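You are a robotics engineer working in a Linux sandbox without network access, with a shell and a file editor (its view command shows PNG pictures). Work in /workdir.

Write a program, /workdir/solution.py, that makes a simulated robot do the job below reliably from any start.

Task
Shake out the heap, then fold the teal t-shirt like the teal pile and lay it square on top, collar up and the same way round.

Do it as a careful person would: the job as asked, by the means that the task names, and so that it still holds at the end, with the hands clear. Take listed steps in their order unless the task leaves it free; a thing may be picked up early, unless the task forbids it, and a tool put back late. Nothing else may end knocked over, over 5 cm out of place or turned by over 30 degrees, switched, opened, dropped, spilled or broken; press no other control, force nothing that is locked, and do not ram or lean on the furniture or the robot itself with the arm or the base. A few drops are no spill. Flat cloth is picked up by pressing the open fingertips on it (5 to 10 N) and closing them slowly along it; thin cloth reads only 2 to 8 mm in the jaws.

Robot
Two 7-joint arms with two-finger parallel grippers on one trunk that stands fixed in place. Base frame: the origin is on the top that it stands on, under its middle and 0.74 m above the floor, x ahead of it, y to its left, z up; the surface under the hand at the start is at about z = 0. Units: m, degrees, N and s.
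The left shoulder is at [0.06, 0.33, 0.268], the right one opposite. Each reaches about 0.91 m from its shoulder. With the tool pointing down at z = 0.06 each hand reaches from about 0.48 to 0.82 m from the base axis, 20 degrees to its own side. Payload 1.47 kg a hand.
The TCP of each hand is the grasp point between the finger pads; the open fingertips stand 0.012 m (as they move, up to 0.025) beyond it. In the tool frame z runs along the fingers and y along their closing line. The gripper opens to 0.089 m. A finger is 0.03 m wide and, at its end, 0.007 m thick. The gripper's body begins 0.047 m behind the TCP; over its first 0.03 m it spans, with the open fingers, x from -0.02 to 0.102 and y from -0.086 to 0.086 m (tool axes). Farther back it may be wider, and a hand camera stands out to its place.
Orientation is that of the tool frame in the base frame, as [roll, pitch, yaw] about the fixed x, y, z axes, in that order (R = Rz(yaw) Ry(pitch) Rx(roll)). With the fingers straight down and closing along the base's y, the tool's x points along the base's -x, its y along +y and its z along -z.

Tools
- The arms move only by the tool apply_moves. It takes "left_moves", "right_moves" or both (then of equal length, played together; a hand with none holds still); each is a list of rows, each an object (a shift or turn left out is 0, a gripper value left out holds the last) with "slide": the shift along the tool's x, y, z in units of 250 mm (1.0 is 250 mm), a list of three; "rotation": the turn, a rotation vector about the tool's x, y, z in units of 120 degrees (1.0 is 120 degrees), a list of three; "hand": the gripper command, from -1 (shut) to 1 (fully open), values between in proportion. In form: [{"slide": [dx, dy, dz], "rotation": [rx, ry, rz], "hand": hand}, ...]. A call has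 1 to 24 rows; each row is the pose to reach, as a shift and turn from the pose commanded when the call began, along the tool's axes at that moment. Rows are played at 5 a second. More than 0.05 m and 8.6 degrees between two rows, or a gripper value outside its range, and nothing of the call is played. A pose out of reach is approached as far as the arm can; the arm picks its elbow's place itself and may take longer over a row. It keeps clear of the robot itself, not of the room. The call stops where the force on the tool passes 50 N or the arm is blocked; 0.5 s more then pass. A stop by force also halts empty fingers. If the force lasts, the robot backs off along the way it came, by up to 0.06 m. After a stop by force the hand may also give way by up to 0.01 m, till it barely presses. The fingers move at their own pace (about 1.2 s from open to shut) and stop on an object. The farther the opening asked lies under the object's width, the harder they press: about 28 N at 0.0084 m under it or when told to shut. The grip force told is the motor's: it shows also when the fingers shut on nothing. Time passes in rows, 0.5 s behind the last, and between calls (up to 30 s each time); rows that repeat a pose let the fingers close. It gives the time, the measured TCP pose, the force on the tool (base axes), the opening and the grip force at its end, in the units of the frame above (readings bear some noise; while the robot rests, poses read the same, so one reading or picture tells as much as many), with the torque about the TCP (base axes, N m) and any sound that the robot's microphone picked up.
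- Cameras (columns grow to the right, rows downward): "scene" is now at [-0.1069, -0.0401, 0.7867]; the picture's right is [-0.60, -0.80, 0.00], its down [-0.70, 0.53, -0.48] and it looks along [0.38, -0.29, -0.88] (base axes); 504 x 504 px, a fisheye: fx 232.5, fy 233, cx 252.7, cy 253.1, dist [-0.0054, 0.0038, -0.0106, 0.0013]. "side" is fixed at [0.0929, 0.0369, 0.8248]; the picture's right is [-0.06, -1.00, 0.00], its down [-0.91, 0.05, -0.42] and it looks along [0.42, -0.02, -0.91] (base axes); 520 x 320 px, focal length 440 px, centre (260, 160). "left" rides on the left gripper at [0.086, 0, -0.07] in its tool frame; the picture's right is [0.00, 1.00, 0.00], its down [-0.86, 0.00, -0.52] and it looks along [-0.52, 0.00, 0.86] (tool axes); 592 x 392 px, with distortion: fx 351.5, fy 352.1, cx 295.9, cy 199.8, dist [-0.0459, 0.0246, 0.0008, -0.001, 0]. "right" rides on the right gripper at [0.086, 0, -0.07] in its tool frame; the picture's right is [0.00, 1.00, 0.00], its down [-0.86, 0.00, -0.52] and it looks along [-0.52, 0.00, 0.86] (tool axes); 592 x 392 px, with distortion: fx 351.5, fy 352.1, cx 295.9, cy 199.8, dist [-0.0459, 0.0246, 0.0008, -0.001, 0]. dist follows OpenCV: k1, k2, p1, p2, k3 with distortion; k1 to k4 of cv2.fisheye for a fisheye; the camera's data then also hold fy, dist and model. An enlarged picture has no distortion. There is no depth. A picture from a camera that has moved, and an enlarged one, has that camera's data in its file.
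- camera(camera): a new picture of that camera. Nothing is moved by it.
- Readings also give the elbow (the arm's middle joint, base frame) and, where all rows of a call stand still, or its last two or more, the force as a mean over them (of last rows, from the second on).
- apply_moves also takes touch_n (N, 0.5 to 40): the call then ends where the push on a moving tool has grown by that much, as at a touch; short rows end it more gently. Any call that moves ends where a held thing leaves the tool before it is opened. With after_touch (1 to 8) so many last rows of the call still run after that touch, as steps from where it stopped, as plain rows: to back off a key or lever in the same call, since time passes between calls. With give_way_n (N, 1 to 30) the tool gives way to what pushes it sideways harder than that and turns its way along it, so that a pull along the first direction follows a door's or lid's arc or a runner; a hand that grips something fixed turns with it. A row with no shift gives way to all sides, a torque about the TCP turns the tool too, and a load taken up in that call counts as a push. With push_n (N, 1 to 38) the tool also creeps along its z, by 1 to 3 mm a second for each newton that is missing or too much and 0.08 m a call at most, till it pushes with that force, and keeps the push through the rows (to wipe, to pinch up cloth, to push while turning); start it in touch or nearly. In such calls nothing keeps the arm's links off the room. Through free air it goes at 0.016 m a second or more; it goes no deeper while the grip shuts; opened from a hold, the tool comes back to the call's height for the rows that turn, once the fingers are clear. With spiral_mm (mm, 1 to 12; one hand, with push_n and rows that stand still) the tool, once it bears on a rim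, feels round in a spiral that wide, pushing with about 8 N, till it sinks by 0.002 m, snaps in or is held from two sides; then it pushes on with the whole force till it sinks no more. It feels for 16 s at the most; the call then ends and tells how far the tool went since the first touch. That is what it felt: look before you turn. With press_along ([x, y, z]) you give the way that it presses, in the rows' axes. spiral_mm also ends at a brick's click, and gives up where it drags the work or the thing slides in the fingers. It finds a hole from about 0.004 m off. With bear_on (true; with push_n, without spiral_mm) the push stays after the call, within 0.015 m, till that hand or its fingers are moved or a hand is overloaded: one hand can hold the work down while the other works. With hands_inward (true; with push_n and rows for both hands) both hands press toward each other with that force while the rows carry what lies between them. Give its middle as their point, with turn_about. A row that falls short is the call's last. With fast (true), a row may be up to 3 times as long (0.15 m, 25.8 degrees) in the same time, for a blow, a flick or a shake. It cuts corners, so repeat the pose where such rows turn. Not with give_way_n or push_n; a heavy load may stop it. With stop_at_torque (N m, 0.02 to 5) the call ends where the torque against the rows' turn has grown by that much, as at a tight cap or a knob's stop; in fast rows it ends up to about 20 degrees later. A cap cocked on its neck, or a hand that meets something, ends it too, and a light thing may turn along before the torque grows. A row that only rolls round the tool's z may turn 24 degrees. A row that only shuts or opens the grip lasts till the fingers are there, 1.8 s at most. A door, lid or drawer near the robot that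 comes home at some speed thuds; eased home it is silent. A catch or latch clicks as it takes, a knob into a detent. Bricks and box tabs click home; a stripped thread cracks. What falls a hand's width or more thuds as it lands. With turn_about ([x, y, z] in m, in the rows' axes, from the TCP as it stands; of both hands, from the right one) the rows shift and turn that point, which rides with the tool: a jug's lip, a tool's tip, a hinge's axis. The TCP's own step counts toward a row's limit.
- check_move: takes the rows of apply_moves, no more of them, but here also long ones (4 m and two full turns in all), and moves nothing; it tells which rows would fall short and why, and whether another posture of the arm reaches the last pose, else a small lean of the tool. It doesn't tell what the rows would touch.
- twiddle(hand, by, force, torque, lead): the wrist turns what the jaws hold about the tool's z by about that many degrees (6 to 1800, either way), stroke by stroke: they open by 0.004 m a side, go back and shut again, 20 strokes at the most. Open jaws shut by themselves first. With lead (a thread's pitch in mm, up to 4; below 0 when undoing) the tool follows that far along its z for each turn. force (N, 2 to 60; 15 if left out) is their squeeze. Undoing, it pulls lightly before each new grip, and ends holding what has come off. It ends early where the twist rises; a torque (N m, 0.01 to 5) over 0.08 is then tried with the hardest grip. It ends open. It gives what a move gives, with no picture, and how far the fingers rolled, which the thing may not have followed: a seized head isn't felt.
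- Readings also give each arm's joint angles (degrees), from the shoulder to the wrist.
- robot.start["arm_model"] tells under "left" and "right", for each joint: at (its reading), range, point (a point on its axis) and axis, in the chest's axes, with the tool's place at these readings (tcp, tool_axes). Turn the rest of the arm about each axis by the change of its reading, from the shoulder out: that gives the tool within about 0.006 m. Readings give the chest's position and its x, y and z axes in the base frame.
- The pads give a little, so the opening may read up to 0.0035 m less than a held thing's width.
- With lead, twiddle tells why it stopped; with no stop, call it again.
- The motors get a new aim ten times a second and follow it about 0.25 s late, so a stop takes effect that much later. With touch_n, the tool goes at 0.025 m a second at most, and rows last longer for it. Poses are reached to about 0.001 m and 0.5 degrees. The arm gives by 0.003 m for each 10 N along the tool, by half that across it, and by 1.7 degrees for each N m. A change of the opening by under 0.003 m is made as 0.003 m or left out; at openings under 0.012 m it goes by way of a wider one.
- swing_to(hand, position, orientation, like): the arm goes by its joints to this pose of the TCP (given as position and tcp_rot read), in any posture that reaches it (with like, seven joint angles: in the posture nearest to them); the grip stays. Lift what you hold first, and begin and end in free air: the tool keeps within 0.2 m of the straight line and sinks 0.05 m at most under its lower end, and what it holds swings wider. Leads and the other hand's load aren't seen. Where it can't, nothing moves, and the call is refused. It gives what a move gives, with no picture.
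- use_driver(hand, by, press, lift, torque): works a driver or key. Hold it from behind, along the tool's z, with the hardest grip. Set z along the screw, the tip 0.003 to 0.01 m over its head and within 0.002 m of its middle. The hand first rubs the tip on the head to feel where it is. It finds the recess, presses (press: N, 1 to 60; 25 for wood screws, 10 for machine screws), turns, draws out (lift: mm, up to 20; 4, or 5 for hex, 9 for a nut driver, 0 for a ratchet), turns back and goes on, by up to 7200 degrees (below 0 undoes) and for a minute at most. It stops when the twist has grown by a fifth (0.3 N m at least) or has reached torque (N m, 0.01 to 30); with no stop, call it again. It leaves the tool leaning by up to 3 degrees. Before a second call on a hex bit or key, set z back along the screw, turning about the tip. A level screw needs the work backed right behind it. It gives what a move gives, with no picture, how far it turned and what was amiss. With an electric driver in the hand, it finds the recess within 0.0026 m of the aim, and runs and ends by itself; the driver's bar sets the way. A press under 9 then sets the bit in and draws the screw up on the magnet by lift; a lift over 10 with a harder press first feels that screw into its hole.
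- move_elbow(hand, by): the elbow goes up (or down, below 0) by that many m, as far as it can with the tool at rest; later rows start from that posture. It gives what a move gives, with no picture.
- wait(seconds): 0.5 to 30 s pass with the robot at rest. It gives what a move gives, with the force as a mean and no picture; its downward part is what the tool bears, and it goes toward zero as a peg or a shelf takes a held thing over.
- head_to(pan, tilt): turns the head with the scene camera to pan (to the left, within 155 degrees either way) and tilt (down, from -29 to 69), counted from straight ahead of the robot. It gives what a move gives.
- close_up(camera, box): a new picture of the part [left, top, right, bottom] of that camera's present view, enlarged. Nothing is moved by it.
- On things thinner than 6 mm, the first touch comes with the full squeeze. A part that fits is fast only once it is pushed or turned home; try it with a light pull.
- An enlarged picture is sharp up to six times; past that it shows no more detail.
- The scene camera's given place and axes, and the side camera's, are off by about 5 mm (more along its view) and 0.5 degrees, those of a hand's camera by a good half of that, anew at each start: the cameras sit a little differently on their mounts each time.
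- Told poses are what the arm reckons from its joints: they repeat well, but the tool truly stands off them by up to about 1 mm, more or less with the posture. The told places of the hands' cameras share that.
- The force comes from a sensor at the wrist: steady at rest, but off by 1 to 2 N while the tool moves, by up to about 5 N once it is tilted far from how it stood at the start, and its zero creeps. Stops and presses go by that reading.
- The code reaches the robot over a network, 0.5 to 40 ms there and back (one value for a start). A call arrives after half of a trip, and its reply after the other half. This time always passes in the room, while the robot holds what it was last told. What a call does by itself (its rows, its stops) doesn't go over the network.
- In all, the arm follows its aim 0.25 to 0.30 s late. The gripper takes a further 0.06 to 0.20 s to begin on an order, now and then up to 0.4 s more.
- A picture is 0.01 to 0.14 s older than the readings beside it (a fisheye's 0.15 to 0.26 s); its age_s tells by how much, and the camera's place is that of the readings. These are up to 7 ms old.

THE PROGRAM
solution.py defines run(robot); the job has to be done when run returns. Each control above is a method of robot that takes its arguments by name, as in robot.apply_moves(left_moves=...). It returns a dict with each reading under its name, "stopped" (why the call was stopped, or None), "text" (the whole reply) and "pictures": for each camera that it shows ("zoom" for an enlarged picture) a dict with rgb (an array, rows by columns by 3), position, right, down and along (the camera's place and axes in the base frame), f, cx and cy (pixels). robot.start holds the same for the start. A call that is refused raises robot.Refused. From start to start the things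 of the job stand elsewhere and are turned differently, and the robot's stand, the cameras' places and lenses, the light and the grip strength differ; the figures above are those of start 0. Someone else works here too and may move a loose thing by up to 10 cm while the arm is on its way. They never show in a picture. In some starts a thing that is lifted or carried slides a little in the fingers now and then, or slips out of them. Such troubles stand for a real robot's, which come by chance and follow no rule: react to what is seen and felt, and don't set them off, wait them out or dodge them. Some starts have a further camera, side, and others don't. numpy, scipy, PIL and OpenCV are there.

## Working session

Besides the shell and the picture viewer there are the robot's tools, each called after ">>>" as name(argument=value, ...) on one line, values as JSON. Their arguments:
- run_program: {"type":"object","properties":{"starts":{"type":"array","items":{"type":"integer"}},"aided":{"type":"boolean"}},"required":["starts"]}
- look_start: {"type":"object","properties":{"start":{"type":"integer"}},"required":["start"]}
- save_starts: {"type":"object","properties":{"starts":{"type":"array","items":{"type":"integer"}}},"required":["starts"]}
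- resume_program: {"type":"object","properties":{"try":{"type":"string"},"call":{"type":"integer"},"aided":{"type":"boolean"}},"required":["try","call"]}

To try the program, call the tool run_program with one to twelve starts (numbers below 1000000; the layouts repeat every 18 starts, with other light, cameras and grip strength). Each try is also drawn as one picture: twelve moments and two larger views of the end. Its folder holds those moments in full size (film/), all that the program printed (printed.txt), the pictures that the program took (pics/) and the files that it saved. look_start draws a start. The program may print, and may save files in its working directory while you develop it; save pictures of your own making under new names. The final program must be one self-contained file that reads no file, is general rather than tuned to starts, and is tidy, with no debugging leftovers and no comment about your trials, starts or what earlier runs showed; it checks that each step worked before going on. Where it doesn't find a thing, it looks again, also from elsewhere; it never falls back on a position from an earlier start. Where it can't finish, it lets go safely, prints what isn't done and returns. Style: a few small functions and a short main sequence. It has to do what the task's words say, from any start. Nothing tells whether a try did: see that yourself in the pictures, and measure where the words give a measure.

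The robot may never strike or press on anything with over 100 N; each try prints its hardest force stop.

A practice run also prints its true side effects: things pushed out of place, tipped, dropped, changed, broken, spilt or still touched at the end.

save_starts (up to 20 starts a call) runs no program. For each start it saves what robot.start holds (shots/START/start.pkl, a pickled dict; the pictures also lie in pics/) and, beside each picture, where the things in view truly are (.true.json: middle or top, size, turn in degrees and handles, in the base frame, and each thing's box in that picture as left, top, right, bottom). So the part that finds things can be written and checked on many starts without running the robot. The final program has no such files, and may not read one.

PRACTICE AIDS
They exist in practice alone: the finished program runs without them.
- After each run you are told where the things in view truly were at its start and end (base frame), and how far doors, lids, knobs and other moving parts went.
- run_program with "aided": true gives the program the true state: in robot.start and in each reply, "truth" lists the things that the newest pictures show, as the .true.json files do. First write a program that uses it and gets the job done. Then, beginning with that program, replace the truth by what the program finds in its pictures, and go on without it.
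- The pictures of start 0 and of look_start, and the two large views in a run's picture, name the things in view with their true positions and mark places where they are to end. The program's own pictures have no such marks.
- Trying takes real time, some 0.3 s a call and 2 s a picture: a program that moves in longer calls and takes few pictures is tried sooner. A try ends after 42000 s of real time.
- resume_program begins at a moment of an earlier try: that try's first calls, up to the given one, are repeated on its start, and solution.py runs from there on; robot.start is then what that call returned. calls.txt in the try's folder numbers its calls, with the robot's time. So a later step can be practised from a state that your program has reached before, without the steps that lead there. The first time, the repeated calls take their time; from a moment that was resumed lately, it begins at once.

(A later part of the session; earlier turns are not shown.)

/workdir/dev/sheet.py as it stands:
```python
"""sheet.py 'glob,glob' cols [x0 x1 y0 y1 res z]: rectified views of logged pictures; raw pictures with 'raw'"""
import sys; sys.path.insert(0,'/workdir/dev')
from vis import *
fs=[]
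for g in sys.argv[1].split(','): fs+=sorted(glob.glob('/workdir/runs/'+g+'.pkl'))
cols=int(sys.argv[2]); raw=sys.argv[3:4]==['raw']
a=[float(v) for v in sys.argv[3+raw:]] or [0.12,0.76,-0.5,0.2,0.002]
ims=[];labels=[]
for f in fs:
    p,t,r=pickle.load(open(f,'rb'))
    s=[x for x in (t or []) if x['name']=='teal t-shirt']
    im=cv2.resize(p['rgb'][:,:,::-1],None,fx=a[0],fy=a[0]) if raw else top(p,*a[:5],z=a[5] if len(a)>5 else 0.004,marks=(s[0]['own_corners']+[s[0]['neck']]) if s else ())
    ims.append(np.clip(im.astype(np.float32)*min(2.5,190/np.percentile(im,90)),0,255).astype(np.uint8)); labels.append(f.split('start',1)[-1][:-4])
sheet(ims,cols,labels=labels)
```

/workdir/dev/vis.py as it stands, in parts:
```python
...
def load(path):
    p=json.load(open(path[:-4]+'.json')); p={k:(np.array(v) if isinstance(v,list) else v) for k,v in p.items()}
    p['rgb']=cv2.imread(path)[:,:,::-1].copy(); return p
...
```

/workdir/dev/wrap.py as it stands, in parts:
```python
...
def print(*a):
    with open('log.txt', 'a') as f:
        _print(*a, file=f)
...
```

```bash
cd /workdir && cat runs/014_start1/log.txt | sed -n '1,110p' | cut -c1-215 | grep -v truth
```

```text
 #1 apply fast t=2.4 real=7 | [0.333, 0.322, 0.318] w=0.0888 F=[0, 0, 0] [27, -43, -17, 136, -12, 86, -65] | [0.382, -0.353, 0.287] w=0.0888 F=[0, 0, 0] [24, -34, -22, 135, -12, 77, -172] 
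 #2 apply fast t=4.0 real=11 | [0.33, 0.421, 0.3] w=0.0888 F=[0, 0, 0] [2, -40, -15, 138, -10, 81, -8] | [0.331, -0.54, 0.299] w=0.0888 F=[0, 0, 0] [43, -59, -51, 127, -42, 97, -176] 
   camera error [1.55, -2.324, 0.76]
   camera error [2.935, -3.259, -0.347]
 #5 head_ t=5.1 real=16 | [0.33, 0.421, 0.3] w=0.0888 F=[0, 0, 0] [2, -40, -15, 138, -10, 81, -8] | [0.331, -0.539, 0.299] w=0.0888 F=[0, 0, 0] [43, -59, -51, 127, -42, 97, -176] 
 #8 apply fast t=6.3 real=23 | [0.365, 0.422, 0.358] w=0.0888 F=[0, 0, 0] [3, -39, -15, 130, -8, 80, -8] | [0.331, -0.54, 0.299] w=0.0888 F=[0, 0, 0] [43, -59, -51, 127, -42, 97, -176] 
 #10 apply fast t=7.7 real=28 | [0.366, 0.283, 0.358] w=0.0888 F=[0, 0, 0] [7, -39, 2, 132, 0, 80, 9] | [0.331, -0.54, 0.299] w=0.0888 F=[0, 0, 0] [43, -59, -51, 127, -42, 97, -176] 
   free [0.176, -0.358, 0.752]
PILE [0.32, 0.275] [-0.0, 0.212, 0.174, 0.039, 0.89] head error [0.004, 0.001, 0.0] neck [0.645, 0.021] left 0.177 {'name': 'folded teal t-shirt', 'centre': [0.319, 0.274, 0.031], 'size': [0.189, 0.229, 0.021], 'yaw
 #12 apply fast t=9.8 real=35 | [0.331, 0.419, 0.3] w=0.0888 F=[0, 0, 0] [1, -40, -14, 138, -9, 81, -8] | [0.329, -0.541, 0.301] w=0.0888 F=[0, 0, 0] [44, -60, -51, 127, -43, 98, -175] 
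LOOK area 0.029 motif [0.457, 0.024] 0.0023
== shake_out
 #14 swing t=11.3 real=40 | [0.36, 0.169, 0.27] w=0.0888 F=[0, 0, 0] [27, -26, 2, 135, 0, 72, 28] | [0.328, -0.541, 0.301] w=0.0888 F=[0, 0, 0] [44, -60, -51, 127, -43, 98, -175] 
 #15 apply fast t=13.4 real=46 | [0.385, 0.032, 0.384] w=0.0888 F=[0, 0, 0] [27, -21, 19, 117, -10, 67, 49] | [0.329, -0.54, 0.301] w=0.0888 F=[0, 0, 0] [44, -60, -51, 127, -43, 98, -175] 
 #17 swing t=15.4 real=52 | [0.36, 0.17, 0.27] w=0.0888 F=[0, 0, 0] [26, -27, 2, 135, 1, 71, 66] | [0.329, -0.54, 0.301] w=0.0888 F=[0, 0, 0] [44, -60, -51, 127, -43, 98, -175] 
 #18 swing t=17.2 real=57 | [0.36, 0.169, 0.27] w=0.0888 F=[0, 0, 0] [26, -27, 2, 135, 1, 71, 66] | [0.399, -0.4, 0.27] w=0.0888 F=[0, 0, 0] [-6, -25, -5, 134, -2, 71, -163] 
 #19 apply fast t=19.5 real=64 | [0.533, 0.084, 0.17] w=0.0343 F=[0, 0, 0] [25, 15, 2, 108, -1, 57, 67] | [0.367, -0.024, 0.172] w=0.0347 F=[0, 0, 0] [18, -3, 27, 130, 2, 53, -142] 
   offset [-0.004, -0.004] agreement 0.94 spot [0.533, 0.083]
   offset [-0.002, -0.002] agreement 0.79 spot [0.364, -0.024]
 #22 apply fast t=20.6 real=69 | [0.532, 0.083, 0.069] w=0.0343 F=[0, 0, 0] [25, 24, 2, 113, -1, 43, 67] | [0.364, -0.024, 0.068] w=0.0347 F=[0, 0, 0] [19, 9, 26, 136, -7, 36, -134] 
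 #23 apply t=22.3 real=104 | [0.534, 0.083, 0.039] w=0.0343 F=[0, 0, 0] [26, 28, 2, 114, -2, 39, 68] | [0.363, -0.024, 0.039] w=0.0347 F=[0, 0, 0] [20, 14, 25, 137, -11, 31, -132] 
 #24 apply push_n t=28.7 real=422 | [0.534, 0.082, 0.028] w=0.0043 F=[-1, 1, 8] [25, 29, 2, 113, -1, 38, 67] | [0.365, -0.022, 0.03] w=0.0069 F=[0, 0, 7] [20, 16, 24, 137, -13, 29, -131] 
 #25 apply t=30.7 real=503 | [0.532, 0.084, 0.115] w=0.0043 F=[0, 0, 0] [26, 20, 2, 111, -1, 50, 67] | [0.362, -0.025, 0.115] w=0.0063 F=[0, 0, 0] [17, 2, 29, 135, -1, 43, -139] 
 #26 apply t=33.8 real=622 | [0.459, 0.085, 0.4] w=0.0043 F=[0, 0, 0] [26, 0, 5, 89, 0, 91, 66] | [0.46, -0.271, 0.401] w=0.0059 F=[0, 1, -1] [0, -13, 7, 102, 1, 91, -141] 
 #27 apply fast t=35.4 real=684 | [0.46, 0.084, 0.401] w=0.0043 F=[0, -1, -1] [26, 0, 6, 88, 0, 92, 66] | [0.46, -0.272, 0.4] w=0.0059 F=[0, 1, -1] [1, -12, 6, 102, 1, 91, -141] 
 #29 apply t=40.3 real=860 | [0.297, -0.08, 0.081] w=0.0043 F=[7, -2, 0] [39, 14, 22, 127, -9, 40, 72] | [0.625, -0.2, 0.078] w=0.0050 F=[-8, 2, 0] [2, 32, 13, 100, -8, 50, -134] 
 #30 apply t=42.1 real=898 | [0.289, -0.082, 0.118] w=0.0353 F=[0, 1, 0] [38, 10, 23, 125, -5, 46, 70] | [0.63, -0.208, 0.122] w=0.0347 F=[0, 0, 0] [1, 28, 13, 98, -8, 54, -135] 
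 #31 apply fast t=44.0 real=904 | [0.33, 0.42, 0.298] w=0.0353 F=[0, 0, 0] [16, -44, -24, 138, -16, 83, 5] | [0.33, -0.54, 0.301] w=0.0347 F=[0, 0, 0] [0, -32, -30, 130, -15, 79, -176] 
LOOK area 0.089 motif [0.53, -0.188] 0.0066 fault 0.0012 w 0.322 head -94.5 len 0.303 corners [[0.688, 0.038], [0.367, 0.065]] hem [0.139, -0.183] most [0.183, -0.251]
== lay_flat
 #33 swing t=48.0 real=917 | [0.36, 0.17, 0.27] w=0.0353 F=[0, 1, 0] [29, -27, -1, 135, -1, 71, -156] | [0.331, -0.54, 0.301] w=0.0347 F=[0, 0, 0] [0, -31, -30, 130, -15, 79, -175] 
 #34 swing t=52.0 real=929 | [0.36, 0.17, 0.27] w=0.0353 F=[0, 1, 0] [29, -27, -1, 135, -1, 71, -156] | [0.4, -0.4, 0.27] w=0.0347 F=[0, 0, 0] [-12, -25, 0, 134, 0, 71, -7] 
 #35 apply fast t=53.9 real=934 | [0.669, 0.024, 0.17] w=0.0304 F=[0, 0, 0] [27, 49, 0, 55, 0, 77, -158] | [0.382, 0.048, 0.17] w=0.0300 F=[0, 0, 0] [11, 11, 40, 116, -9, 56, 60] 
   offset [-0.01, 0.004] agreement 0.99 spot [0.669, 0.025]
   offset [-0.004, 0.002] agreement 0.99 spot [0.384, 0.048]
 #38 apply fast t=55.8 real=942 | [0.658, 0.029, 0.067] w=0.0304 F=[0, 0, 0] [28, 50, -1, 70, 1, 60, -158] | [0.38, 0.051, 0.07] w=0.0300 F=[0, 0, 0] [16, 22, 35, 121, -19, 42, 68] 
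 #39 apply t=57.6 real=964 | [0.66, 0.028, 0.042] w=0.0304 F=[0, 0, 0] [27, 53, 0, 69, 1, 58, -158] | [0.379, 0.05, 0.038] w=0.0300 F=[0, 0, 0] [18, 26, 32, 122, -23, 38, 71] 
 #40 apply push_n t=60.0 real=1009 | [0.661, 0.027, 0.026] w=0.0036 F=[-1, 0, 8] [27, 54, 0, 70, 0, 56, -158] | [0.381, 0.05, 0.027] w=0.0023 F=[0, -1, 8] [19, 28, 31, 121, -24, 37, 71] 
 #41 apply t=64.3 real=1116 | [0.412, 0.037, 0.499] w=0.0033 F=[0, 0, 0] [48, 8, -10, 61, 1, 111, -34] | [0.496, -0.214, 0.501] w=0.0020 F=[0, 0, 0] [3, 6, 14, 63, -1, 111, -92] 
 #42 apply t=66.1 real=1155 | [0.385, 0.03, 0.528] w=0.0033 F=[0, 0, 0] [50, 9, -10, 53, 2, 118, -18] | [0.522, -0.208, 0.53] w=0.0020 F=[0, 0, -1] [4, 14, 15, 48, -5, 114, -103] 
 #43 apply fast t=67.8 real=1190 | [0.385, 0.031, 0.53] w=0.0033 F=[0, 0, 0] [48, 10, -8, 53, 2, 118, -18] | [0.525, -0.208, 0.53] w=0.0020 F=[1, 0, -2] [5, 15, 16, 46, -5, 115, -102] 
 #44 apply t=70.8 real=1256 | [0.594, 0.15, 0.475] w=0.0033 F=[0, 0, 0] [39, 10, -13, 71, -19, 84, -35] | [0.731, -0.087, 0.476] w=0.0020 F=[0, 1, 0] [9, 31, 17, 49, -6, 68, -98] 
 #45 apply t=74.6 real=1350 | [0.202, -0.073, 0.038] w=0.0033 F=[0, 1, 0] [66, 12, 5, 138, -2, 30, 12] | [0.342, -0.313, 0.037] w=0.0020 F=[0, 0, 0] [-5, -11, 9, 167, 4, 24, -119] 
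 #46 apply t=75.6 real=1368 | [0.204, -0.074, 0.077] w=0.0304 F=[0, 0, 0] [65, 7, 5, 137, -1, 36, 11] | [0.342, -0.313, 0.076] w=0.0300 F=[0, 0, 0] [-6, -20, 11, 165, 7, 35, -121] 
 #47 apply fast t=77.4 real=1376 | [0.331, 0.42, 0.3] w=0.0300 F=[0, 1, 0] [41, -55, -38, 136, -30, 91, -45] | [0.33, -0.541, 0.3] w=0.0300 F=[0, 0, 0] [-18, -28, -16, 130, -7, 77, -150] 
LOOK area 0.144 motif [0.49, -0.072] 0.0093 fault 0.0010 w 0.317 head 29.4 len 0.437 corners [[0.186, -0.066], [0.346, -0.339]] hem [0.155, -0.162] most [0.207, -0.253]
== tuck 1 0.065
 #49 swing t=80.2 real=1386 | [0.36, 0.17, 0.27] w=0.0304 F=[0, 0, 0] [27, -27, 1, 136, 0, 71, 57] | [0.33, -0.54, 0.3] w=0.0300 F=[0, 0, 0] [-18, -28, -16, 130, -7, 77, -150] 
 #50 swing t=83.1 real=1394 | [0.36, 0.17, 0.27] w=0.0304 F=[0, 0, 0] [27, -27, 1, 136, 0, 71, 57] | [0.4, -0.4, 0.27] w=0.0300 F=[0, 0, 0] [-12, -26, 1, 135, 0, 71, -41] 
 #51 apply fast t=84.6 real=1399 | [0.563, 0.069, 0.17] w=0.0353 F=[0, 0, 0] [26, 21, 2, 99, -1, 60, 58] | [0.244, -0.122, 0.172] w=0.0347 F=[0, 0, 0] [12, -43, 34, 157, 26, 63, -3] 
   offset [-0.007, 0.002] agreement 0.97 spot [0.563, 0.068]
   offset [-0.004, 0.0] agreement 0.99 spot [0.244, -0.122]
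 #54 apply fast t=85.7 real=1404 | [0.555, 0.07, 0.069] w=0.0353 F=[0, 0, 0] [26, 28, 2, 106, -1, 45, 58] | [0.24, -0.122, 0.069] w=0.0347 F=[0, 0, 0] [11, -26, 44, 166, 30, 37, -2] 
 #55 apply t=86.7 real=1410 | [0.556, 0.07, 0.04] w=0.0353 F=[0, 0, 0] [26, 32, 2, 106, -1, 42, 58] | [0.24, -0.122, 0.039] w=0.0347 F=[0, 0, 0] [8, -17, 48, 167, 29, 28, 0] 
 #56 apply push_n t=93.0 real=1564 | [0.558, 0.069, 0.027] w=0.0056 F=[-1, 1, 8] [26, 33, 2, 106, -1, 40, 58] | [0.241, -0.121, 0.027] w=0.0036 F=[1, -1, 6] [6, -13, 50, 167, 26, 23, 2] 
 #57 apply t=95.4 real=1620 | [0.614, -0.034, 0.161] w=0.0036 F=[-1, 0, 0] [32, 43, 2, 66, -2, 71, 64] | [0.285, -0.204, 0.131] w=0.0036 F=[0, 0, 0] [4, -40, 27, 165, 21, 54, -17] 
 #58 apply t=98.1 real=1684 | [0.523, 0.127, 0.036] w=0.0036 F=[0, 0, 0] [23, 24, 1, 120, -1, 36, 54] | [0.208, -0.065, 0.036] w=0.0036 F=[0, 0, 0] [8, -11, 58, 162, 21, 26, 16] 
 #59 apply t=99.1 real=1705 | [0.524, 0.127, 0.076] w=0.0297 F=[0, 0, 0] [22, 19, 1, 120, 0, 41, 53] | [0.208, -0.066, 0.076] w=0.0297 F=[0, 0, 0] [14, -24, 52, 161, 30, 38, 10] 
 #60 apply fast t=101.0 real=1714 | [0.331, 0.42, 0.302] w=0.0297 F=[0, 0, 0] [5, -41, -17, 138, -11, 82, 23] | [0.332, -0.54, 0.3] w=0.0297 F=[0, 0, 0] [-6, -30, -25, 130, -12, 78, -55] 
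LOOK area 0.110 motif [0.461, -0.005] 0.0090 fault 0.0010 w 0.232 head 30.0 len 0.436 corners [[0.191, -0.069], [0.306, -0.271]] hem [0.08, -0.153] most [0.088, -0.251]
== tuck -1 -0.008
 #62 swing t=102.5 real=1720 | [0.36, 0.17, 0.27] w=0.0297 F=[0, 1, 0] [26, -27, 2, 135, 0, 71, 57] | [0.332, -0.54, 0.3] w=0.0297 F=[0, 0, 0] [-6, -30, -25, 130, -13, 78, -55] 
 #63 swing t=103.7 real=1723 | [0.36, 0.17, 0.27] w=0.0297 F=[0, 1, 0] [26, -27, 1, 136, 1, 71, 57] | [0.4, -0.399, 0.27] w=0.0297 F=[0, 0, 0] [-11, -25, 0, 134, 0, 71, -41] 
 #64 apply fast t=105.3 real=1729 | [0.615, -0.017, 0.17] w=0.0347 F=[0, 1, 0] [29, 40, 4, 69, -3, 71, 64] | [0.288, -0.196, 0.17] w=0.0343 F=[0, 0, 0] [7, -42, 22, 160, 17, 61, -14] 
   offset [-0.012, 0.01] agreement 0.95 spot [0.614, -0.017]
   offset [-0.006, 0.002] agreement 0.97 spot [0.288, -0.195]
 #67 apply fast t=107.2 real=1736 | [0.601, -0.007, 0.068] w=0.0347 F=[0, 0, 0] [29, 43, 4, 82, -4, 55, 64] | [0.282, -0.193, 0.069] w=0.0343 F=[0, 0, 0] [8, -26, 29, 169, 21, 36, -13] 
 #68 apply t=108.2 real=1743 | [0.603, -0.008, 0.04] w=0.0347 F=[0, 0, 0] [29, 45, 4, 83, -3, 52, 64] | [0.282, -0.193, 0.039] w=0.0343 F=[0, 0, 0] [7, -17, 31, 170, 20, 26, -12] 
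 #69 apply push_n t=114.5 real=1907 | [0.604, -0.008, 0.027] w=0.0040 F=[-1, 1, 9] [29, 47, 4, 83, -3, 50, 64] | [0.284, -0.192, 0.027] w=0.0036 F=[1, -1, 11] [6, -13, 32, 170, 19, 22, -11] 
 #70 apply t=117.5 real=1983 | [0.541, 0.097, 0.162] w=0.0040 F=[0, 0, -1] [23, 16, 3, 108, -1, 56, 57] | [0.233, -0.113, 0.131] w=0.0036 F=[0, 0, 0] [19, -36, 34, 162, 25, 53, 2] 
 #71 apply t=119.5 real=2036 | [0.599, -0.001, 0.036] w=0.0040 F=[0, 0, 0] [29, 45, 3, 85, -3, 51, 64] | [0.278, -0.186, 0.036] w=0.0036 F=[0, 0, 0] [8, -16, 31, 170, 20, 25, -10] 
 #72 apply t=120.4 real=2058 | [0.598, 0.001, 0.075] w=0.0300 F=[0, 1, -1] [28, 40, 4, 85, -2, 55, 63] | [0.277, -0.186, 0.076] w=0.0297 F=[0, 0, 0] [10, -28, 28, 169, 21, 38, -12] 
 #73 apply fast t=122.2 real=2065 | [0.33, 0.419, 0.301] w=0.0300 F=[0, 1, 0] [6, -42, -18, 139, -11, 81, 24] | [0.329, -0.54, 0.3] w=0.0297 F=[1, -1, 0] [-12, -29, -21, 130, -10, 78, -58] 
LOOK area 0.070 motif [0.471, -0.009] 0.0093 fault 0.0011 w 0.164 head 30.5 len 0.433 corners [[0.193, -0.069], [0.274, -0.211]] hem [0.09, -0.073] most [0.091, -0.081]
== stack
 #75 swing t=126.2 real=2078 | [0.36, 0.17, 0.27] w=0.0300 F=[0, 0, 0] [22, -27, 5, 136, 3, 71, 146] | [0.33, -0.539, 0.3] w=0.0297 F=[0, 0, 0] [-12, -29, -21, 130, -10, 77, -58] 
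 #76 swing t=129.1 real=2087 | [0.36, 0.17, 0.27] w=0.0300 F=[0, 0, 0] [22, -27, 5, 136, 3, 71, 146] | [0.4, -0.4, 0.269] w=0.0297 F=[0, 0, 0] [-12, -25, 0, 134, 0, 71, 47] 
 #77 apply fast t=131.2 real=2094 | [0.382, 0.021, 0.17] w=0.0399 F=[0, 0, 0] [25, 0, 18, 127, 0, 54, 164] | [0.448, -0.088, 0.171] w=0.0396 F=[0, 0, 0] [2, 2, 30, 125, -1, 53, 93] 
   offset [-0.016, -0.002] agreement 0.96 spot [0.383, 0.021]
   offset [-0.011, -0.003] agreement 0.83 spot [0.446, -0.086]
 #80 apply fast t=132.3 real=2099 | [0.368, 0.019, 0.069] w=0.0399 F=[0, 0, 0] [27, 10, 18, 135, -6, 36, 170] | [0.435, -0.089, 0.07] w=0.0396 F=[0, 0, 0] [4, 12, 28, 133, -9, 37, 99] 
 #81 apply t=133.2 real=2108 | [0.366, 0.018, 0.039] w=0.0399 F=[0, 1, 0] [28, 14, 17, 136, -8, 31, 172] | [0.435, -0.089, 0.038] w=0.0396 F=[0, 0, 0] [6, 17, 26, 134, -13, 32, 102] 
 #82 apply push_n t=136.6 real=2207 | [0.369, 0.017, 0.029] w=0.0053 F=[0, 0, 8] [28, 16, 17, 136, -8, 29, 172] | [0.437, -0.088, 0.028] w=0.0050 F=[-1, -1, 9] [7, 18, 25, 134, -15, 30, 103] 
 #83 apply t=139.8 real=2288 | [0.368, 0.017, 0.316] w=0.0050 F=[0, 0, 0] [26, -8, 18, 111, 3, 77, 162] | [0.431, -0.088, 0.315] w=0.0050 F=[0, 0, -1] [4, -8, 27, 110, 4, 77, 91] 
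 #84 apply t=142.8 real=2361 | [0.451, 0.337, 0.296] w=0.0050 F=[0, 0, 0] [12, -18, -11, 123, -4, 74, 91] | [0.453, 0.213, 0.294] w=0.0050 F=[0, 0, 0] [41, 44, 28, 47, -20, 88, 154] 
 #86 apply t=146.4 real=2513 | [0.223, 0.338, 0.086] w=0.0050 F=[0, 0, 0] [8, -42, -13, 174, -10, 61, 93] | [0.223, 0.215, 0.086] w=0.0050 F=[0, 0, 0] [52, 30, 24, 103, -16, 50, 176] 
 #87 apply t=147.3 real=2545 | [0.222, 0.337, 0.124] w=0.0396 F=[0, 0, 0] [7, -58, -11, 175, -9, 71, 93] | [0.222, 0.213, 0.124] w=0.0396 F=[0, 0, 0] [55, 26, 21, 102, -11, 54, 172] 
 #88 apply fast t=148.9 real=2554 | [0.283, 0.337, 0.219] w=0.0396 F=[0, 1, 0] [10, -54, -9, 159, -8, 75, 94] | [0.282, 0.213, 0.219] w=0.0396 F=[0, 0, 0] [51, 24, 21, 88, -9, 70, 165] 
== stack_faults
 #89 apply fast t=150.9 real=2560 | [0.283, 0.337, 0.219] w=0.0396 F=[0, 1, 0] [10, -54, -9, 159, -8, 75, 94] | [0.331, -0.539, 0.301] w=0.0396 F=[-1, 0, 0] [19, -39, -42, 129, -25, 83, 78] 
 #90 swing t=153.8 real=2568 | [0.36, 0.17, 0.27] w=0.0396 F=[0, 0, 0] [27, -27, 1, 136, 0, 71, 28] | [0.331, -0.54, 0.301] w=0.0396 F=[0, 0, 0] [19, -39, -42, 129, -25, 83, 79] 
 #91 apply fast t=155.1 real=2572 | [0.354, 0.275, 0.378] w=0.0888 F=[0, 0, 0] [22, -41, -6, 129, -6, 84, 17] | [0.331, -0.54, 0.301] w=0.0396 F=[0, 0, 0] [18, -39, -42, 129, -25, 83, 79] 
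 #93 apply fast t=157.1 real=2580 | [0.33, 0.42, 0.3] w=0.0888 F=[0, 0, 0] [16, -43, -24, 138, -16, 84, 0] | [0.331, -0.54, 0.302] w=0.0396 F=[0, 0, 0] [18, -39, -42, 129, -25, 83, 79] 
On the pile ['it sticks out by 3.0 cm']
END neck [0.096, 0.004, 0.043] corners [[-0.107, -0.079, 0.049], [0.099, -0.086, 0.049], [0.073, 0.119, 0.046], [-0.11, 0.08, 0.057]] own [[0.063, 0.061, 0.057], [0.061, -0.065, 0.05], [0.039, 0.001, 0.053], [0.044,
```

```bash
cd /workdir && grep -l -i "slip\|left the tool\|leaves the tool\|no longer" runs/*/log.txt runs/*/printed.txt 2>/dev/null | head; grep -h -i "slip\|left the tool\|leaves the tool\|no longer" runs/*/log.txt runs/*/printed.txt | cut -c1-300 | head; grep -rh "heard\|sound" runs/*/log.txt | cut -c1-200 | sort | uniq -c | sort -rn | head
```

```text
runs/008_start9/log.txt
runs/005_start28/printed.txt
runs/005_start8/printed.txt
runs/008_start9/printed.txt
TROUBLE stopped in row 3 (right hand): the held thing left the tool; the commanded pose is now the measured one
stopped: stopped in row 1 (right hand): the held thing left the tool; the commanded pose is now the measured one
stopped: stopped in row 1 (right hand): the held thing left the tool; the commanded pose is now the measured one
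TROUBLE stopped in row 3 (right hand): the held thing left the tool; the commanded pose is now the measured one
```

```bash
cd /workdir && grep -B8 -A3 "left the tool" runs/008_start9/log.txt | cut -c1-260; echo; grep -B6 -A2 "left the tool" runs/005_start28/printed.txt | cut -c1-260;  echo; grep -B6 -A2 "left the tool" runs/005_start8/printed.txt | cut -c1-260; ls runs/008_start9
```

```text
yaws 176.5699715599382 -183.4300284400618 half 0.14278444508200416
pinched t=38.0 real=1069 | l [0.262, -0.03, 0.027] w=0.0045 F=[0.4, -0.2, 7.0] | r [0.547, -0.046, 0.028] w=0.0051 F=[0.3, -0.3, 6.1]
s03_hang2 t=44.6 real=1281 | l [0.36, -0.06, 0.531] w=0.0040 F=[-0.4, -0.1, -0.6] | r [0.36, -0.334, 0.53] w=0.0048 F=[0.1, 0.2, -0.3]
     {'centre': [0.363, -0.215, 0.319], 'top_z': 0.525, 'own_corners': [[0.369, -0.047, 0.496], [0.38, -0.341, 0.491], [0.383, -0.371, 0.217], [0.386, -0.056, 0.176]], 'lies_open': 0.13, 'neck': [0.365, -0.233, 0.126]}
s04_laid2 t=53.5 real=1447 | l [0.329, 0.361, 0.297] w=0.0352 F=[-0.2, -0.2, -0.5] | r [0.33, -0.54, 0.3] w=0.0347 F=[-0.1, 0.1, -0.5]
     {'centre': [0.492, -0.214, 0.005], 'top_z': 0.031, 'own_corners': [[0.692, -0.046, 0.002], [0.699, -0.343, 0.002], [0.418, -0.362, 0.008], [0.389, -0.037, 0.001]], 'lies_open': 0.87, 'neck': [0.297, -0.234, 0.002]}
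length 0.3993200809021701 hem 0.2970824801296772
pinched t=63.0 real=1775 | l [0.379, -0.051, 0.028] w=0.0064 F=[0.6, -2.7, 6.1] | r [0.405, -0.356, 0.029] w=0.0067 F=[-0.6, 1.9, 6.7]
TROUBLE stopped in row 3 (right hand): the held thing left the tool; the commanded pose is now the measured one

 t=4.6 real=20 | l [0.2986, 0.5013, 0.3494] [179.6, -0.2, -0.4] w=0.0888 F=[0.1, 0.3, 0.3] | r [0.2499, -0.6207, 0.35] [-180.0, 0.2, 0.9] w=0.0888 F=[0.2, 0.1, -0.1]
 t=7.7 real=32 | l [0.299, 0.5004, 0.3491] [179.8, -0.2, -0.7] w=0.0888 F=[-0.2, -0.1, 0.1] | r [0.4491, -0.3283, 0.0393] [179.8, 0.3, 1.3] w=0.0396 F=[0.1, -0.1, 0.5]
stopped: stopped in row 1 (right hand): the force on the tool changed by as much as was asked; the commanded pose now lies on the row's line, as far along as the tool got
 t=9.2 real=40 | l [0.299, 0.5004, 0.3491] [179.7, -0.2, -0.7] w=0.0888 F=[0.3, 0.1, 0.0] | r [0.4503, -0.3296, 0.0241] [-179.8, -0.3, 1.3] w=0.0396 F=[-0.2, 0.1, 0.9]
 t=10.0 real=43 | l [0.299, 0.5004, 0.3491] [179.7, -0.2, -0.7] w=0.0888 F=[0.0, 0.3, 0.1] | r [0.4496, -0.3303, 0.0396] [179.8, 0.2, 0.9] w=0.0396 F=[0.1, 0.0, 0.0]
 t=10.8 real=47 | l [0.299, 0.5003, 0.3491] [179.7, -0.2, -0.7] w=0.0888 F=[-0.2, 0.2, 0.0] | r [0.4501, -0.33, 0.024] [-179.8, -0.1, 0.8] w=0.0401 F=[-4.3, -0.7, 8.3]
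stopped: stopped in row 1 (right hand): the held thing left the tool; the commanded pose is now the measured one
 t=12.5 real=54 | l [0.299, 0.5004, 0.3491] [179.7, -0.2, -0.7] w=0.0888 F=[0.0, -0.1, -0.1] | r [0.4517, -0.3302, 0.0241] [180.0, 0.0, 1.1] w=0.0000 F=[-1.4, 0.2, 2.2]
wall 11:23:05

 t=4.4 real=21 | l [0.3003, 0.5007, 0.3495] [180.0, -0.2, -0.9] w=0.0888 F=[-0.4, -0.5, 0.2] | r [0.2505, -0.6201, 0.351] [-179.7, 0.4, 0.8] w=0.0888 F=[0.4, 0.4, 0.1]
 t=7.5 real=32 | l [0.301, 0.5005, 0.3502] [-179.8, -0.2, -1.3] w=0.0888 F=[-0.1, -0.4, 0.1] | r [0.4492, -0.3311, 0.0382] [179.6, 0.2, 1.2] w=0.0397 F=[0.4, 0.3, 0.4]
stopped: stopped in row 1 (right hand): the force on the tool changed by as much as was asked; the commanded pose now lies on the row's line, as far along as the tool got
 t=8.9 real=39 | l [0.301, 0.5005, 0.3501] [-179.8, -0.2, -1.3] w=0.0888 F=[-0.1, -0.3, 0.2] | r [0.4498, -0.3298, 0.0244] [179.7, 0.0, 1.3] w=0.0397 F=[0.1, 0.3, 1.2]
 t=9.7 real=42 | l [0.301, 0.5006, 0.3501] [-179.8, -0.2, -1.3] w=0.0888 F=[-0.1, -0.3, 0.2] | r [0.4493, -0.3311, 0.0394] [-179.8, -0.1, 0.8] w=0.0397 F=[0.2, 0.3, 0.4]
 t=10.5 real=45 | l [0.301, 0.5005, 0.3501] [-179.8, -0.2, -1.3] w=0.0888 F=[-0.1, -0.3, 0.1] | r [0.4508, -0.3306, 0.024] [-179.9, 0.0, 0.7] w=0.0399 F=[-3.2, -0.7, 9.6]
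stopped: stopped in row 1 (right hand): the held thing left the tool; the commanded pose is now the measured one
 t=12.0 real=52 | l [0.301, 0.5005, 0.3501] [-179.8, -0.2, -1.3] w=0.0888 F=[0.1, -0.3, 0.1] | r [0.4513, -0.3291, 0.0243] [-180.0, 0.1, 1.5] w=0.0000 F=[-0.8, 0.2, 3.3]
wall 11:22:09
calls.txt
film
film.png
log.txt
pics
printed.txt
s01_hang1.pkl
s01_hang1.png
s02_laid1.pkl
s02_laid1.png
s03_hang2.pkl
s03_hang2.png
s04_laid2.pkl
s04_laid2.png
solution.py
```

```bash
cd /workdir && python dev/sheet.py '014_start1/s06[56]*,014_start6/s08[01]*,014_start3/s06[45]*' 2 raw 0.9 && cp tmp/v.png tmp/v1.png && python dev/sheet.py '014_start1/s048*,014_start1/s061*,014_start1/s074*,014_start6/s063*,014_start6/s076*,014_start6/s089*' 3 0.12 0.72 -0.42 0.2 0.0013
```

```text
(no output)
```

View /workdir/tmp/v.png

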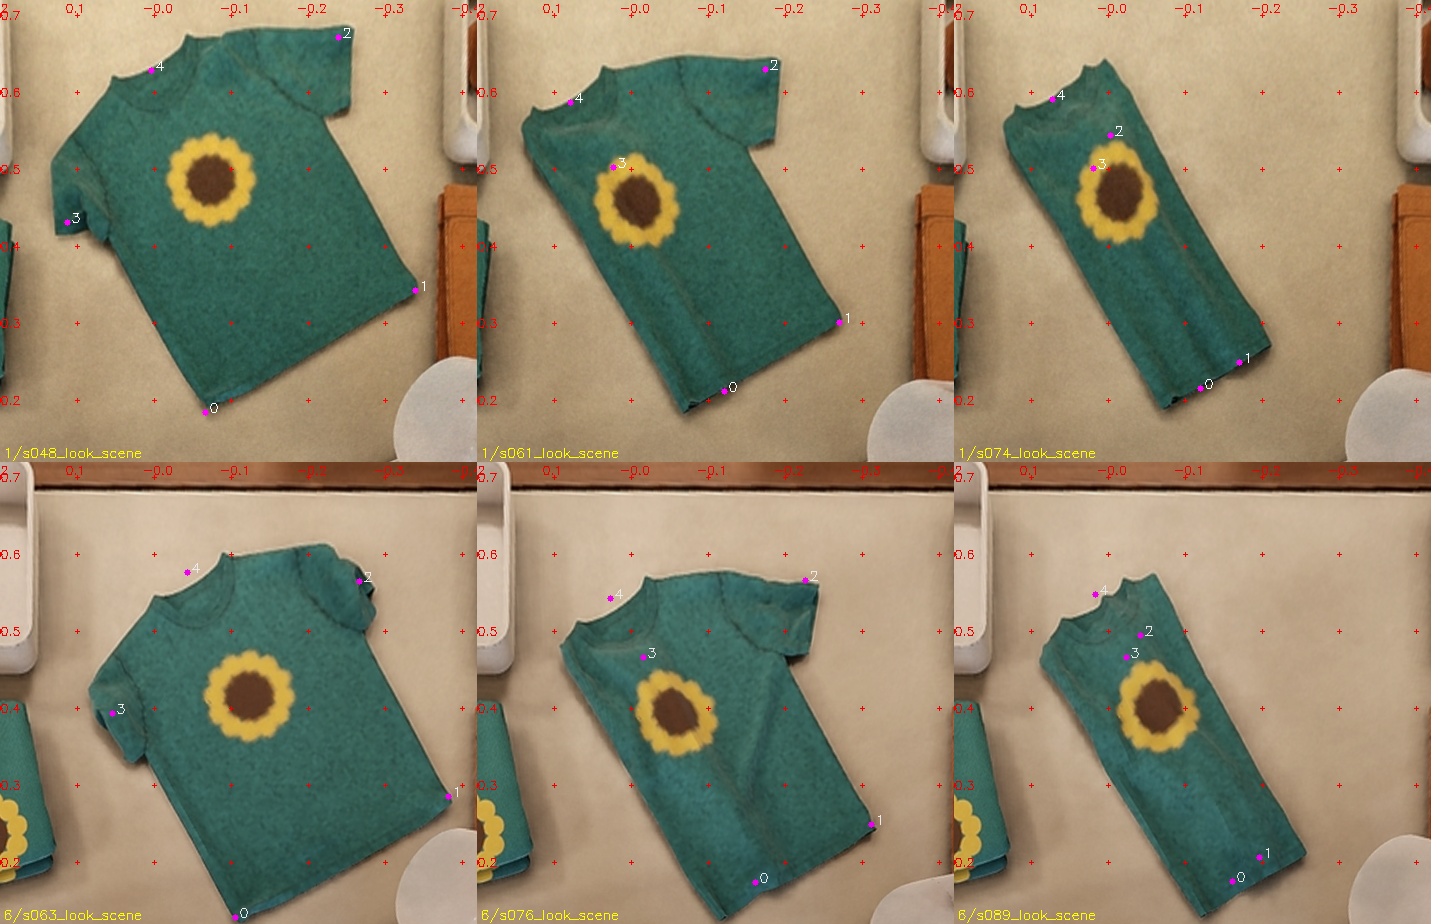

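```bash
cd /workdir && grep -n "VAR\|variant\|getcwd\|sid" dev/e6.py | head -20; ls shots; head -5 runs/014_start1/calls.txt; cat runs/014_start1/printed.txt | tail -5
```

```text
76:VAR = {3: (30, 0.09, 0, 0.035, 0.018, 0.03, 0), 12: (30, 0.135, 0, 0.035, 0.012, 0.03, 0), 11: (30, 0.11, 20, 0.035, 0.018, 0.03, 0),
82:    sid = start_id(robot)
83:    HD, LIFT, TILT, OPEN, INSET, HEMOPEN, ACROSS = VAR.get(sid, VAR[1])
116:    collar = np.array([0.645 - 0.04 * (sid == 6), y0 + 0.115]) if HD > 0 else np.array([0.67, y0 - 0.075])
153:    for side, drag in ((1, 0.055), (-1, 0.012)):
154:        pinch(b, {h: (Q(d, side * FOLD), best_yaw(b, h, heading(n), [(Q(d, side * FOLD), 0), (Q(d, 0), 0), (Q(d, side * 0.15), 0)])) for h, d in depth.items()}, OPEN, cams=HANDS)
156:        P = lambda h, v, z, tilt=None: to(at(Q(depth[h], side * (FOLD + v)), low(TIP + z)), None, tilt)
160:        b.move(0.15, **{h: [P(h, -0.45 * t, 0.8 * t), P(h, -0.012, 0.03, -side * n * TILT), P(h, drag - 0.006, 0.012)] for h, t in top.items()})
166:            collar = collar + side * drag * n
176:    snap(b, 'lifted', WIDE, cams=() if DRY or 'side' not in robot.start['pictures'] else ['side'])
187:    snap(b, 'donezoom', (150, 200, 260, 310), cams=() if DRY or 'side' not in robot.start['pictures'] else ['side'])
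0
1
10
11
12
13
14
15
16
17
2
3
4
5
6
7
8
9
1 2.4 s apply_moves
2 4.0 s apply_moves
3 4.0 s camera
4 4.0 s camera
5 5.1 s head_to
On the pile ['it sticks out by 3.0 cm']
END neck [0.096, 0.004, 0.043] corners [[-0.107, -0.079, 0.049], [0.099, -0.086, 0.049], [0.073, 0.119, 0.046], [-0.11, 0.08, 0.057]] own [[0.063, 0.061, 0.057], [0.061, -0.065, 0.05], [0.039, 0.001, 0.053], [0.044, 0.022, 0.049]] 0.082
```

```bash
cd /workdir && grep -n -A10 "def start_id" dev/*.py | head -30; python - <<'EOF'
import pickle
for s in range(18):
    d=pickle.load(open(f'/workdir/shots/{s}/start.pkl','rb'))
    import json
    T=json.load(open(f'/workdir/shots/{s}/pics/000_scene.true.json'))['things']
    p=[t for t in T if t['name']=='folded teal t-shirt']; p=max(p,key=lambda t:t['centre'][2]) if p else None
    print(s,d['left_position'],d['right_position'],p and (p['centre'],p['yaw']+90), 'side' in d['pictures'])
print([ (t['name'],t.get('centre'),t.get('size')) for t in T])
EOF
```

```text
dev/base.py:112:def start_id(robot):
dev/base.py-113-    p = np.array(robot.start['left_position'] + robot.start['right_position'])
dev/base.py-114-    return min(IDS, key=lambda i: np.abs(np.array(IDS[i]) - p).sum())
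dev/base.py-115-
dev/base.py-116-
dev/base.py-117-def snap(b, tag, box=(150, 150, 354, 354), cams=()):
dev/base.py-118-    p = b.pic('scene', list(box))
dev/base.py-119-    cv2.imwrite(tag + '.png', p['rgb'][:, :, ::-1])
dev/base.py-120-    pickle.dump((p, b.truth, {k: v for k, v in b.r.items() if k != 'pictures'}), open(tag + '.pkl', 'wb'))
dev/base.py-121-    b.say(tag)
dev/base.py-122-    s = b.shirt()
--
dev/dbg.py:10:def start_id(robot):
dev/dbg.py-11-    p = np.array(robot.start['left_position'] + robot.start['right_position'])
dev/dbg.py-12-    return min(IDS, key=lambda i: np.abs(np.array(IDS[i]) - p).sum())
dev/dbg.py-13-
dev/dbg.py-14-def say(b, tag='', joints=False):
dev/dbg.py-15-    r = b.reply
dev/dbg.py-16-    print('%s t=%.1f real=%.0f' % (tag, r['time'], time.time() - T0), *['| %s %s w=%.4f F=%s' % (h[0], np.round(r[h + '_position'], 3).tolist(), r[h + '_gripper_width'], r[h + '_force']) + (' %s' % np.round(r[h + '_joint angles']).astype(int).tolist() if joints else '') for h in HANDS])
dev/dbg.py-17-
dev/dbg.py-18-def thing(truth, name):
dev/dbg.py-19-    c = [t for t in (truth or []) if t['name'] == name]
dev/dbg.py-20-    return max(c, key=lambda t: t['centre'][2]) if c else None
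0 [0.4493, 0.1116, 0.2817] [0.3525, -0.171, 0.3416] ([0.304, 0.184, 0.031], -20.0) True
1 [0.3374, 0.1991, 0.3409] [0.4472, -0.1194, 0.2699] ([0.319, 0.274, 0.031], -1.0) True
2 [0.3794, 0.0972, 0.3516] [0.3522, -0.1713, 0.3548] ([0.328, 0.176, 0.031], 5.0) True
3 [0.4471, 0.1196, 0.2644] [0.3343, -0.2045, 0.3672] ([0.306, 0.182, 0.031], -13.0) True
4 [0.377, 0.1064, 0.3706] [0.3363, -0.2008, 0.3724] ([0.325, 0.172, 0.031], -7.0) True
5 [0.3828, 0.0813, 0.3071] [0.348, -0.1794, 0.371] ([0.288, 0.194, 0.031], -7.0) True
6 [0.4452, 0.1273, 0.2731] [0.3628, -0.1473, 0.3148] ([0.293, 0.237, 0.031], 14.0) True
7 [0.3292, 0.2123, 0.3706] [0.4362, -0.1546, 0.2765] ([0.284, 0.28, 0.031], -4.0) True
8 [0.3859, 0.0686, 0.3318] [0.3697, -0.2784, 0.3023] ([0.302, 0.167, 0.031], 21.0) True
9 [0.377, 0.1056, 0.3497] [0.4062, -0.2219, 0.3019] ([0.326, 0.198, 0.031], 1.0) True
10 [0.4355, 0.1576, 0.2983] [0.4967, -0.336, 0.2717] ([0.344, 0.176, 0.031], 7.0) True
11 [0.4519, 0.0992, 0.2627] [0.3278, -0.2144, 0.362] ([0.324, 0.196, 0.031], -13.0) True
12 [0.4366, 0.1538, 0.282] [0.4063, -0.2208, 0.3146] ([0.31, 0.172, 0.031], 1.0) True
13 [0.3709, 0.1227, 0.3644] [0.3401, -0.1942, 0.3401] ([0.302, 0.146, 0.031], -4.0) True
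14 [0.3826, 0.087, 0.3375] [0.3983, -0.2348, 0.3144] ([0.322, 0.145, 0.031], 7.0) True
15 [0.385, 0.0712, 0.3329] [0.3845, -0.2572, 0.3523] ([0.347, 0.146, 0.031], 3.0) True
16 [0.3864, 0.062, 0.3372] [0.3978, -0.2365, 0.2824] ([0.295, 0.157, 0.031], 1.0) True
17 [0.3703, 0.1279, 0.3047] [0.382, -0.2597, 0.2933] ([0.3, 0.167, 0.031], -14.0) True
[('teal t-shirt', [0.459, -0.073, 0.032], None), ('folded teal t-shirt', [0.3, 0.167, 0.031], [0.189, 0.229, 0.021]), ('folded teal t-shirt', [0.298, 0.169, 0.01], [0.189, 0.229, 0.021]), ('storm peg', [0.36, 0.37, 0.008], [0.076, 0.02, 0.016]), ('storm peg', [0.42, 0.37, 0.008], [0.076, 0.02, 0.016]), ('laundry tray', [0.599, 0.244, 0.03], [0.3, 0.23, 0.06]), ('peg tin', [0.25, 0.37, 0.02], [0.075, 0.12, 0.04]), ('folded orange shorts', [0.329, -0.624, 0.024], [0.317, 0.278, 0.016])]
```

```bash
cd /workdir && python - <<'EOF'
import pickle,glob
for s in (1,6,3,12):
    f=sorted(glob.glob(f'runs/014_start{s}/*end_scene.pkl'))[-1]
    p,t,r=pickle.load(open(f,'rb'))
    print([x for x in t if 'teal' in x['name']])
EOF
sed -n 1,12p dev/dbg.py
```

```text
[{'name': 'teal t-shirt', 'centre': [0.308, 0.281, 0.057], 'corners': [[0.213, 0.196, 0.049], [0.419, 0.189, 0.049], [0.393, 0.394, 0.046], [0.21, 0.355, 0.057]], 'top_z': 0.082, 'own_corners': [[0.383, 0.336, 0.057], [0.381, 0.21, 0.05], [0.359, 0.276, 0.053], [0.364, 0.297, 0.049]], 'lies_open': 0.28, 'neck': [0.416, 0.279, 0.043]}, {'name': 'folded teal t-shirt', 'centre': [0.319, 0.274, 0.031], 'size': [0.189, 0.229, 0.021], 'yaw': -91.0, 'tilt': 0, 'foot_top_z': [0.021, 0.042]}, {'name': 'folded teal t-shirt', 'centre': [0.318, 0.276, 0.01], 'size': [0.189, 0.229, 0.021], 'yaw': -93.0, 'tilt': 0, 'foot_top_z': [-0.002, 0.022]}]
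[{'name': 'teal t-shirt', 'centre': [0.285, 0.234, 0.056], 'corners': [[0.214, 0.123, 0.059], [0.425, 0.188, 0.06], [0.328, 0.372, 0.035], [0.156, 0.292, 0.057]], 'top_z': 0.081, 'own_corners': [[0.316, 0.298, 0.046], [0.37, 0.201, 0.046], [0.337, 0.243, 0.055], [0.345, 0.271, 0.052]], 'lies_open': 0.32, 'neck': [0.403, 0.268, 0.042]}, {'name': 'folded teal t-shirt', 'centre': [0.293, 0.237, 0.031], 'size': [0.189, 0.229, 0.021], 'yaw': -76.0, 'tilt': 0, 'foot_top_z': [0.021, 0.042]}, {'name': 'folded teal t-shirt', 'centre': [0.292, 0.246, 0.01], 'size': [0.189, 0.229, 0.021], 'yaw': -78.0, 'tilt': 0, 'foot_top_z': [-0.002, 0.022]}]
[{'name': 'teal t-shirt', 'centre': [0.294, 0.184, 0.057], 'corners': [[0.381, 0.07, 0.051], [0.414, 0.253, 0.055], [0.22, 0.289, 0.056], [0.182, 0.123, 0.052]], 'top_z': 0.08, 'own_corners': [[0.393, 0.254, 0.045], [0.372, 0.118, 0.05], [0.329, 0.169, 0.047], [0.316, 0.196, 0.046]], 'lies_open': 0.29, 'neck': [0.401, 0.157, 0.043]}, {'name': 'folded teal t-shirt', 'centre': [0.306, 0.182, 0.031], 'size': [0.189, 0.229, 0.021], 'yaw': -103.0, 'tilt': 0, 'foot_top_z': [0.021, 0.042]}, {'name': 'folded teal t-shirt', 'centre': [0.304, 0.184, 0.01], 'size': [0.189, 0.229, 0.021], 'yaw': -105.0, 'tilt': 0, 'foot_top_z': [-0.002, 0.022]}]
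[{'name': 'teal t-shirt', 'centre': [0.298, 0.17, 0.054], 'corners': [[0.208, 0.08, 0.056], [0.413, 0.088, 0.048], [0.397, 0.274, 0.059], [0.199, 0.249, 0.058]], 'top_z': 0.075, 'own_corners': [[0.386, 0.232, 0.059], [0.386, 0.107, 0.045], [0.359, 0.141, 0.047], [0.337, 0.164, 0.046]], 'lies_open': 0.29, 'neck': [0.414, 0.187, 0.043]}, {'name': 'folded teal t-shirt', 'centre': [0.31, 0.172, 0.031], 'size': [0.189, 0.229, 0.021], 'yaw': -89.0, 'tilt': 0, 'foot_top_z': [0.021, 0.042]}, {'name': 'folded teal t-shirt', 'centre': [0.309, 0.175, 0.01], 'size': [0.189, 0.229, 0.021], 'yaw': -92.0, 'tilt': 0, 'foot_top_z': [-0.002, 0.022]}]

import pickle
IDS = {0: [0.4493, 0.1116, 0.2817, 0.3525, -0.171, 0.3416], 1: [0.3374, 0.1991, 0.3409, 0.4472, -0.1194, 0.2699], 2: [0.3794, 0.0972, 0.3516, 0.3522, -0.1713, 0.3548], 3: [0.4471, 0.1196, 0.2644, 0.3343, -0.2045, 0.3672], 4: [0.377, 0.1064, 0.3706, 0.3363, -0.2008, 0.3724], 5: [0.3828, 0.0813, 0.3071, 0.348, -0.1794, 0.371], 6: [0.4452, 0.1273, 0.2731, 0.3628, -0.1473, 0.3148], 7: [0.3292, 0.2123, 0.3706, 0.4362, -0.1546, 0.2765], 8: [0.3859, 0.0686, 0.3318, 0.3697, -0.2784, 0.3023], 9: [0.377, 0.1056, 0.3497, 0.4062, -0.2219, 0.3019], 10: [0.4355, 0.1576, 0.2983, 0.4967, -0.336, 0.2717], 11: [0.4519, 0.0992, 0.2627, 0.3278, -0.2144, 0.362], 12: [0.4366, 0.1538, 0.282, 0.4063, -0.2208, 0.3146], 13: [0.3709, 0.1227, 0.3644, 0.3401, -0.1942, 0.3401], 14: [0.3826, 0.087, 0.3375, 0.3983, -0.2348, 0.3144], 15: [0.385, 0.0712, 0.3329, 0.3845, -0.2572, 0.3523], 16: [0.3864, 0.062, 0.3372, 0.3978, -0.2365, 0.2824], 17: [0.3703, 0.1279, 0.3047, 0.382, -0.2597, 0.2933]}
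T0 = time.time()
_print = print
def print(*a):
    with open('log.txt', 'a') as f:
        _print(*a, file=f)

def start_id(robot):
    p = np.array(robot.start['left_position'] + robot.start['right_position'])
    return min(IDS, key=lambda i: np.abs(np.array(IDS[i]) - p).sum())
```

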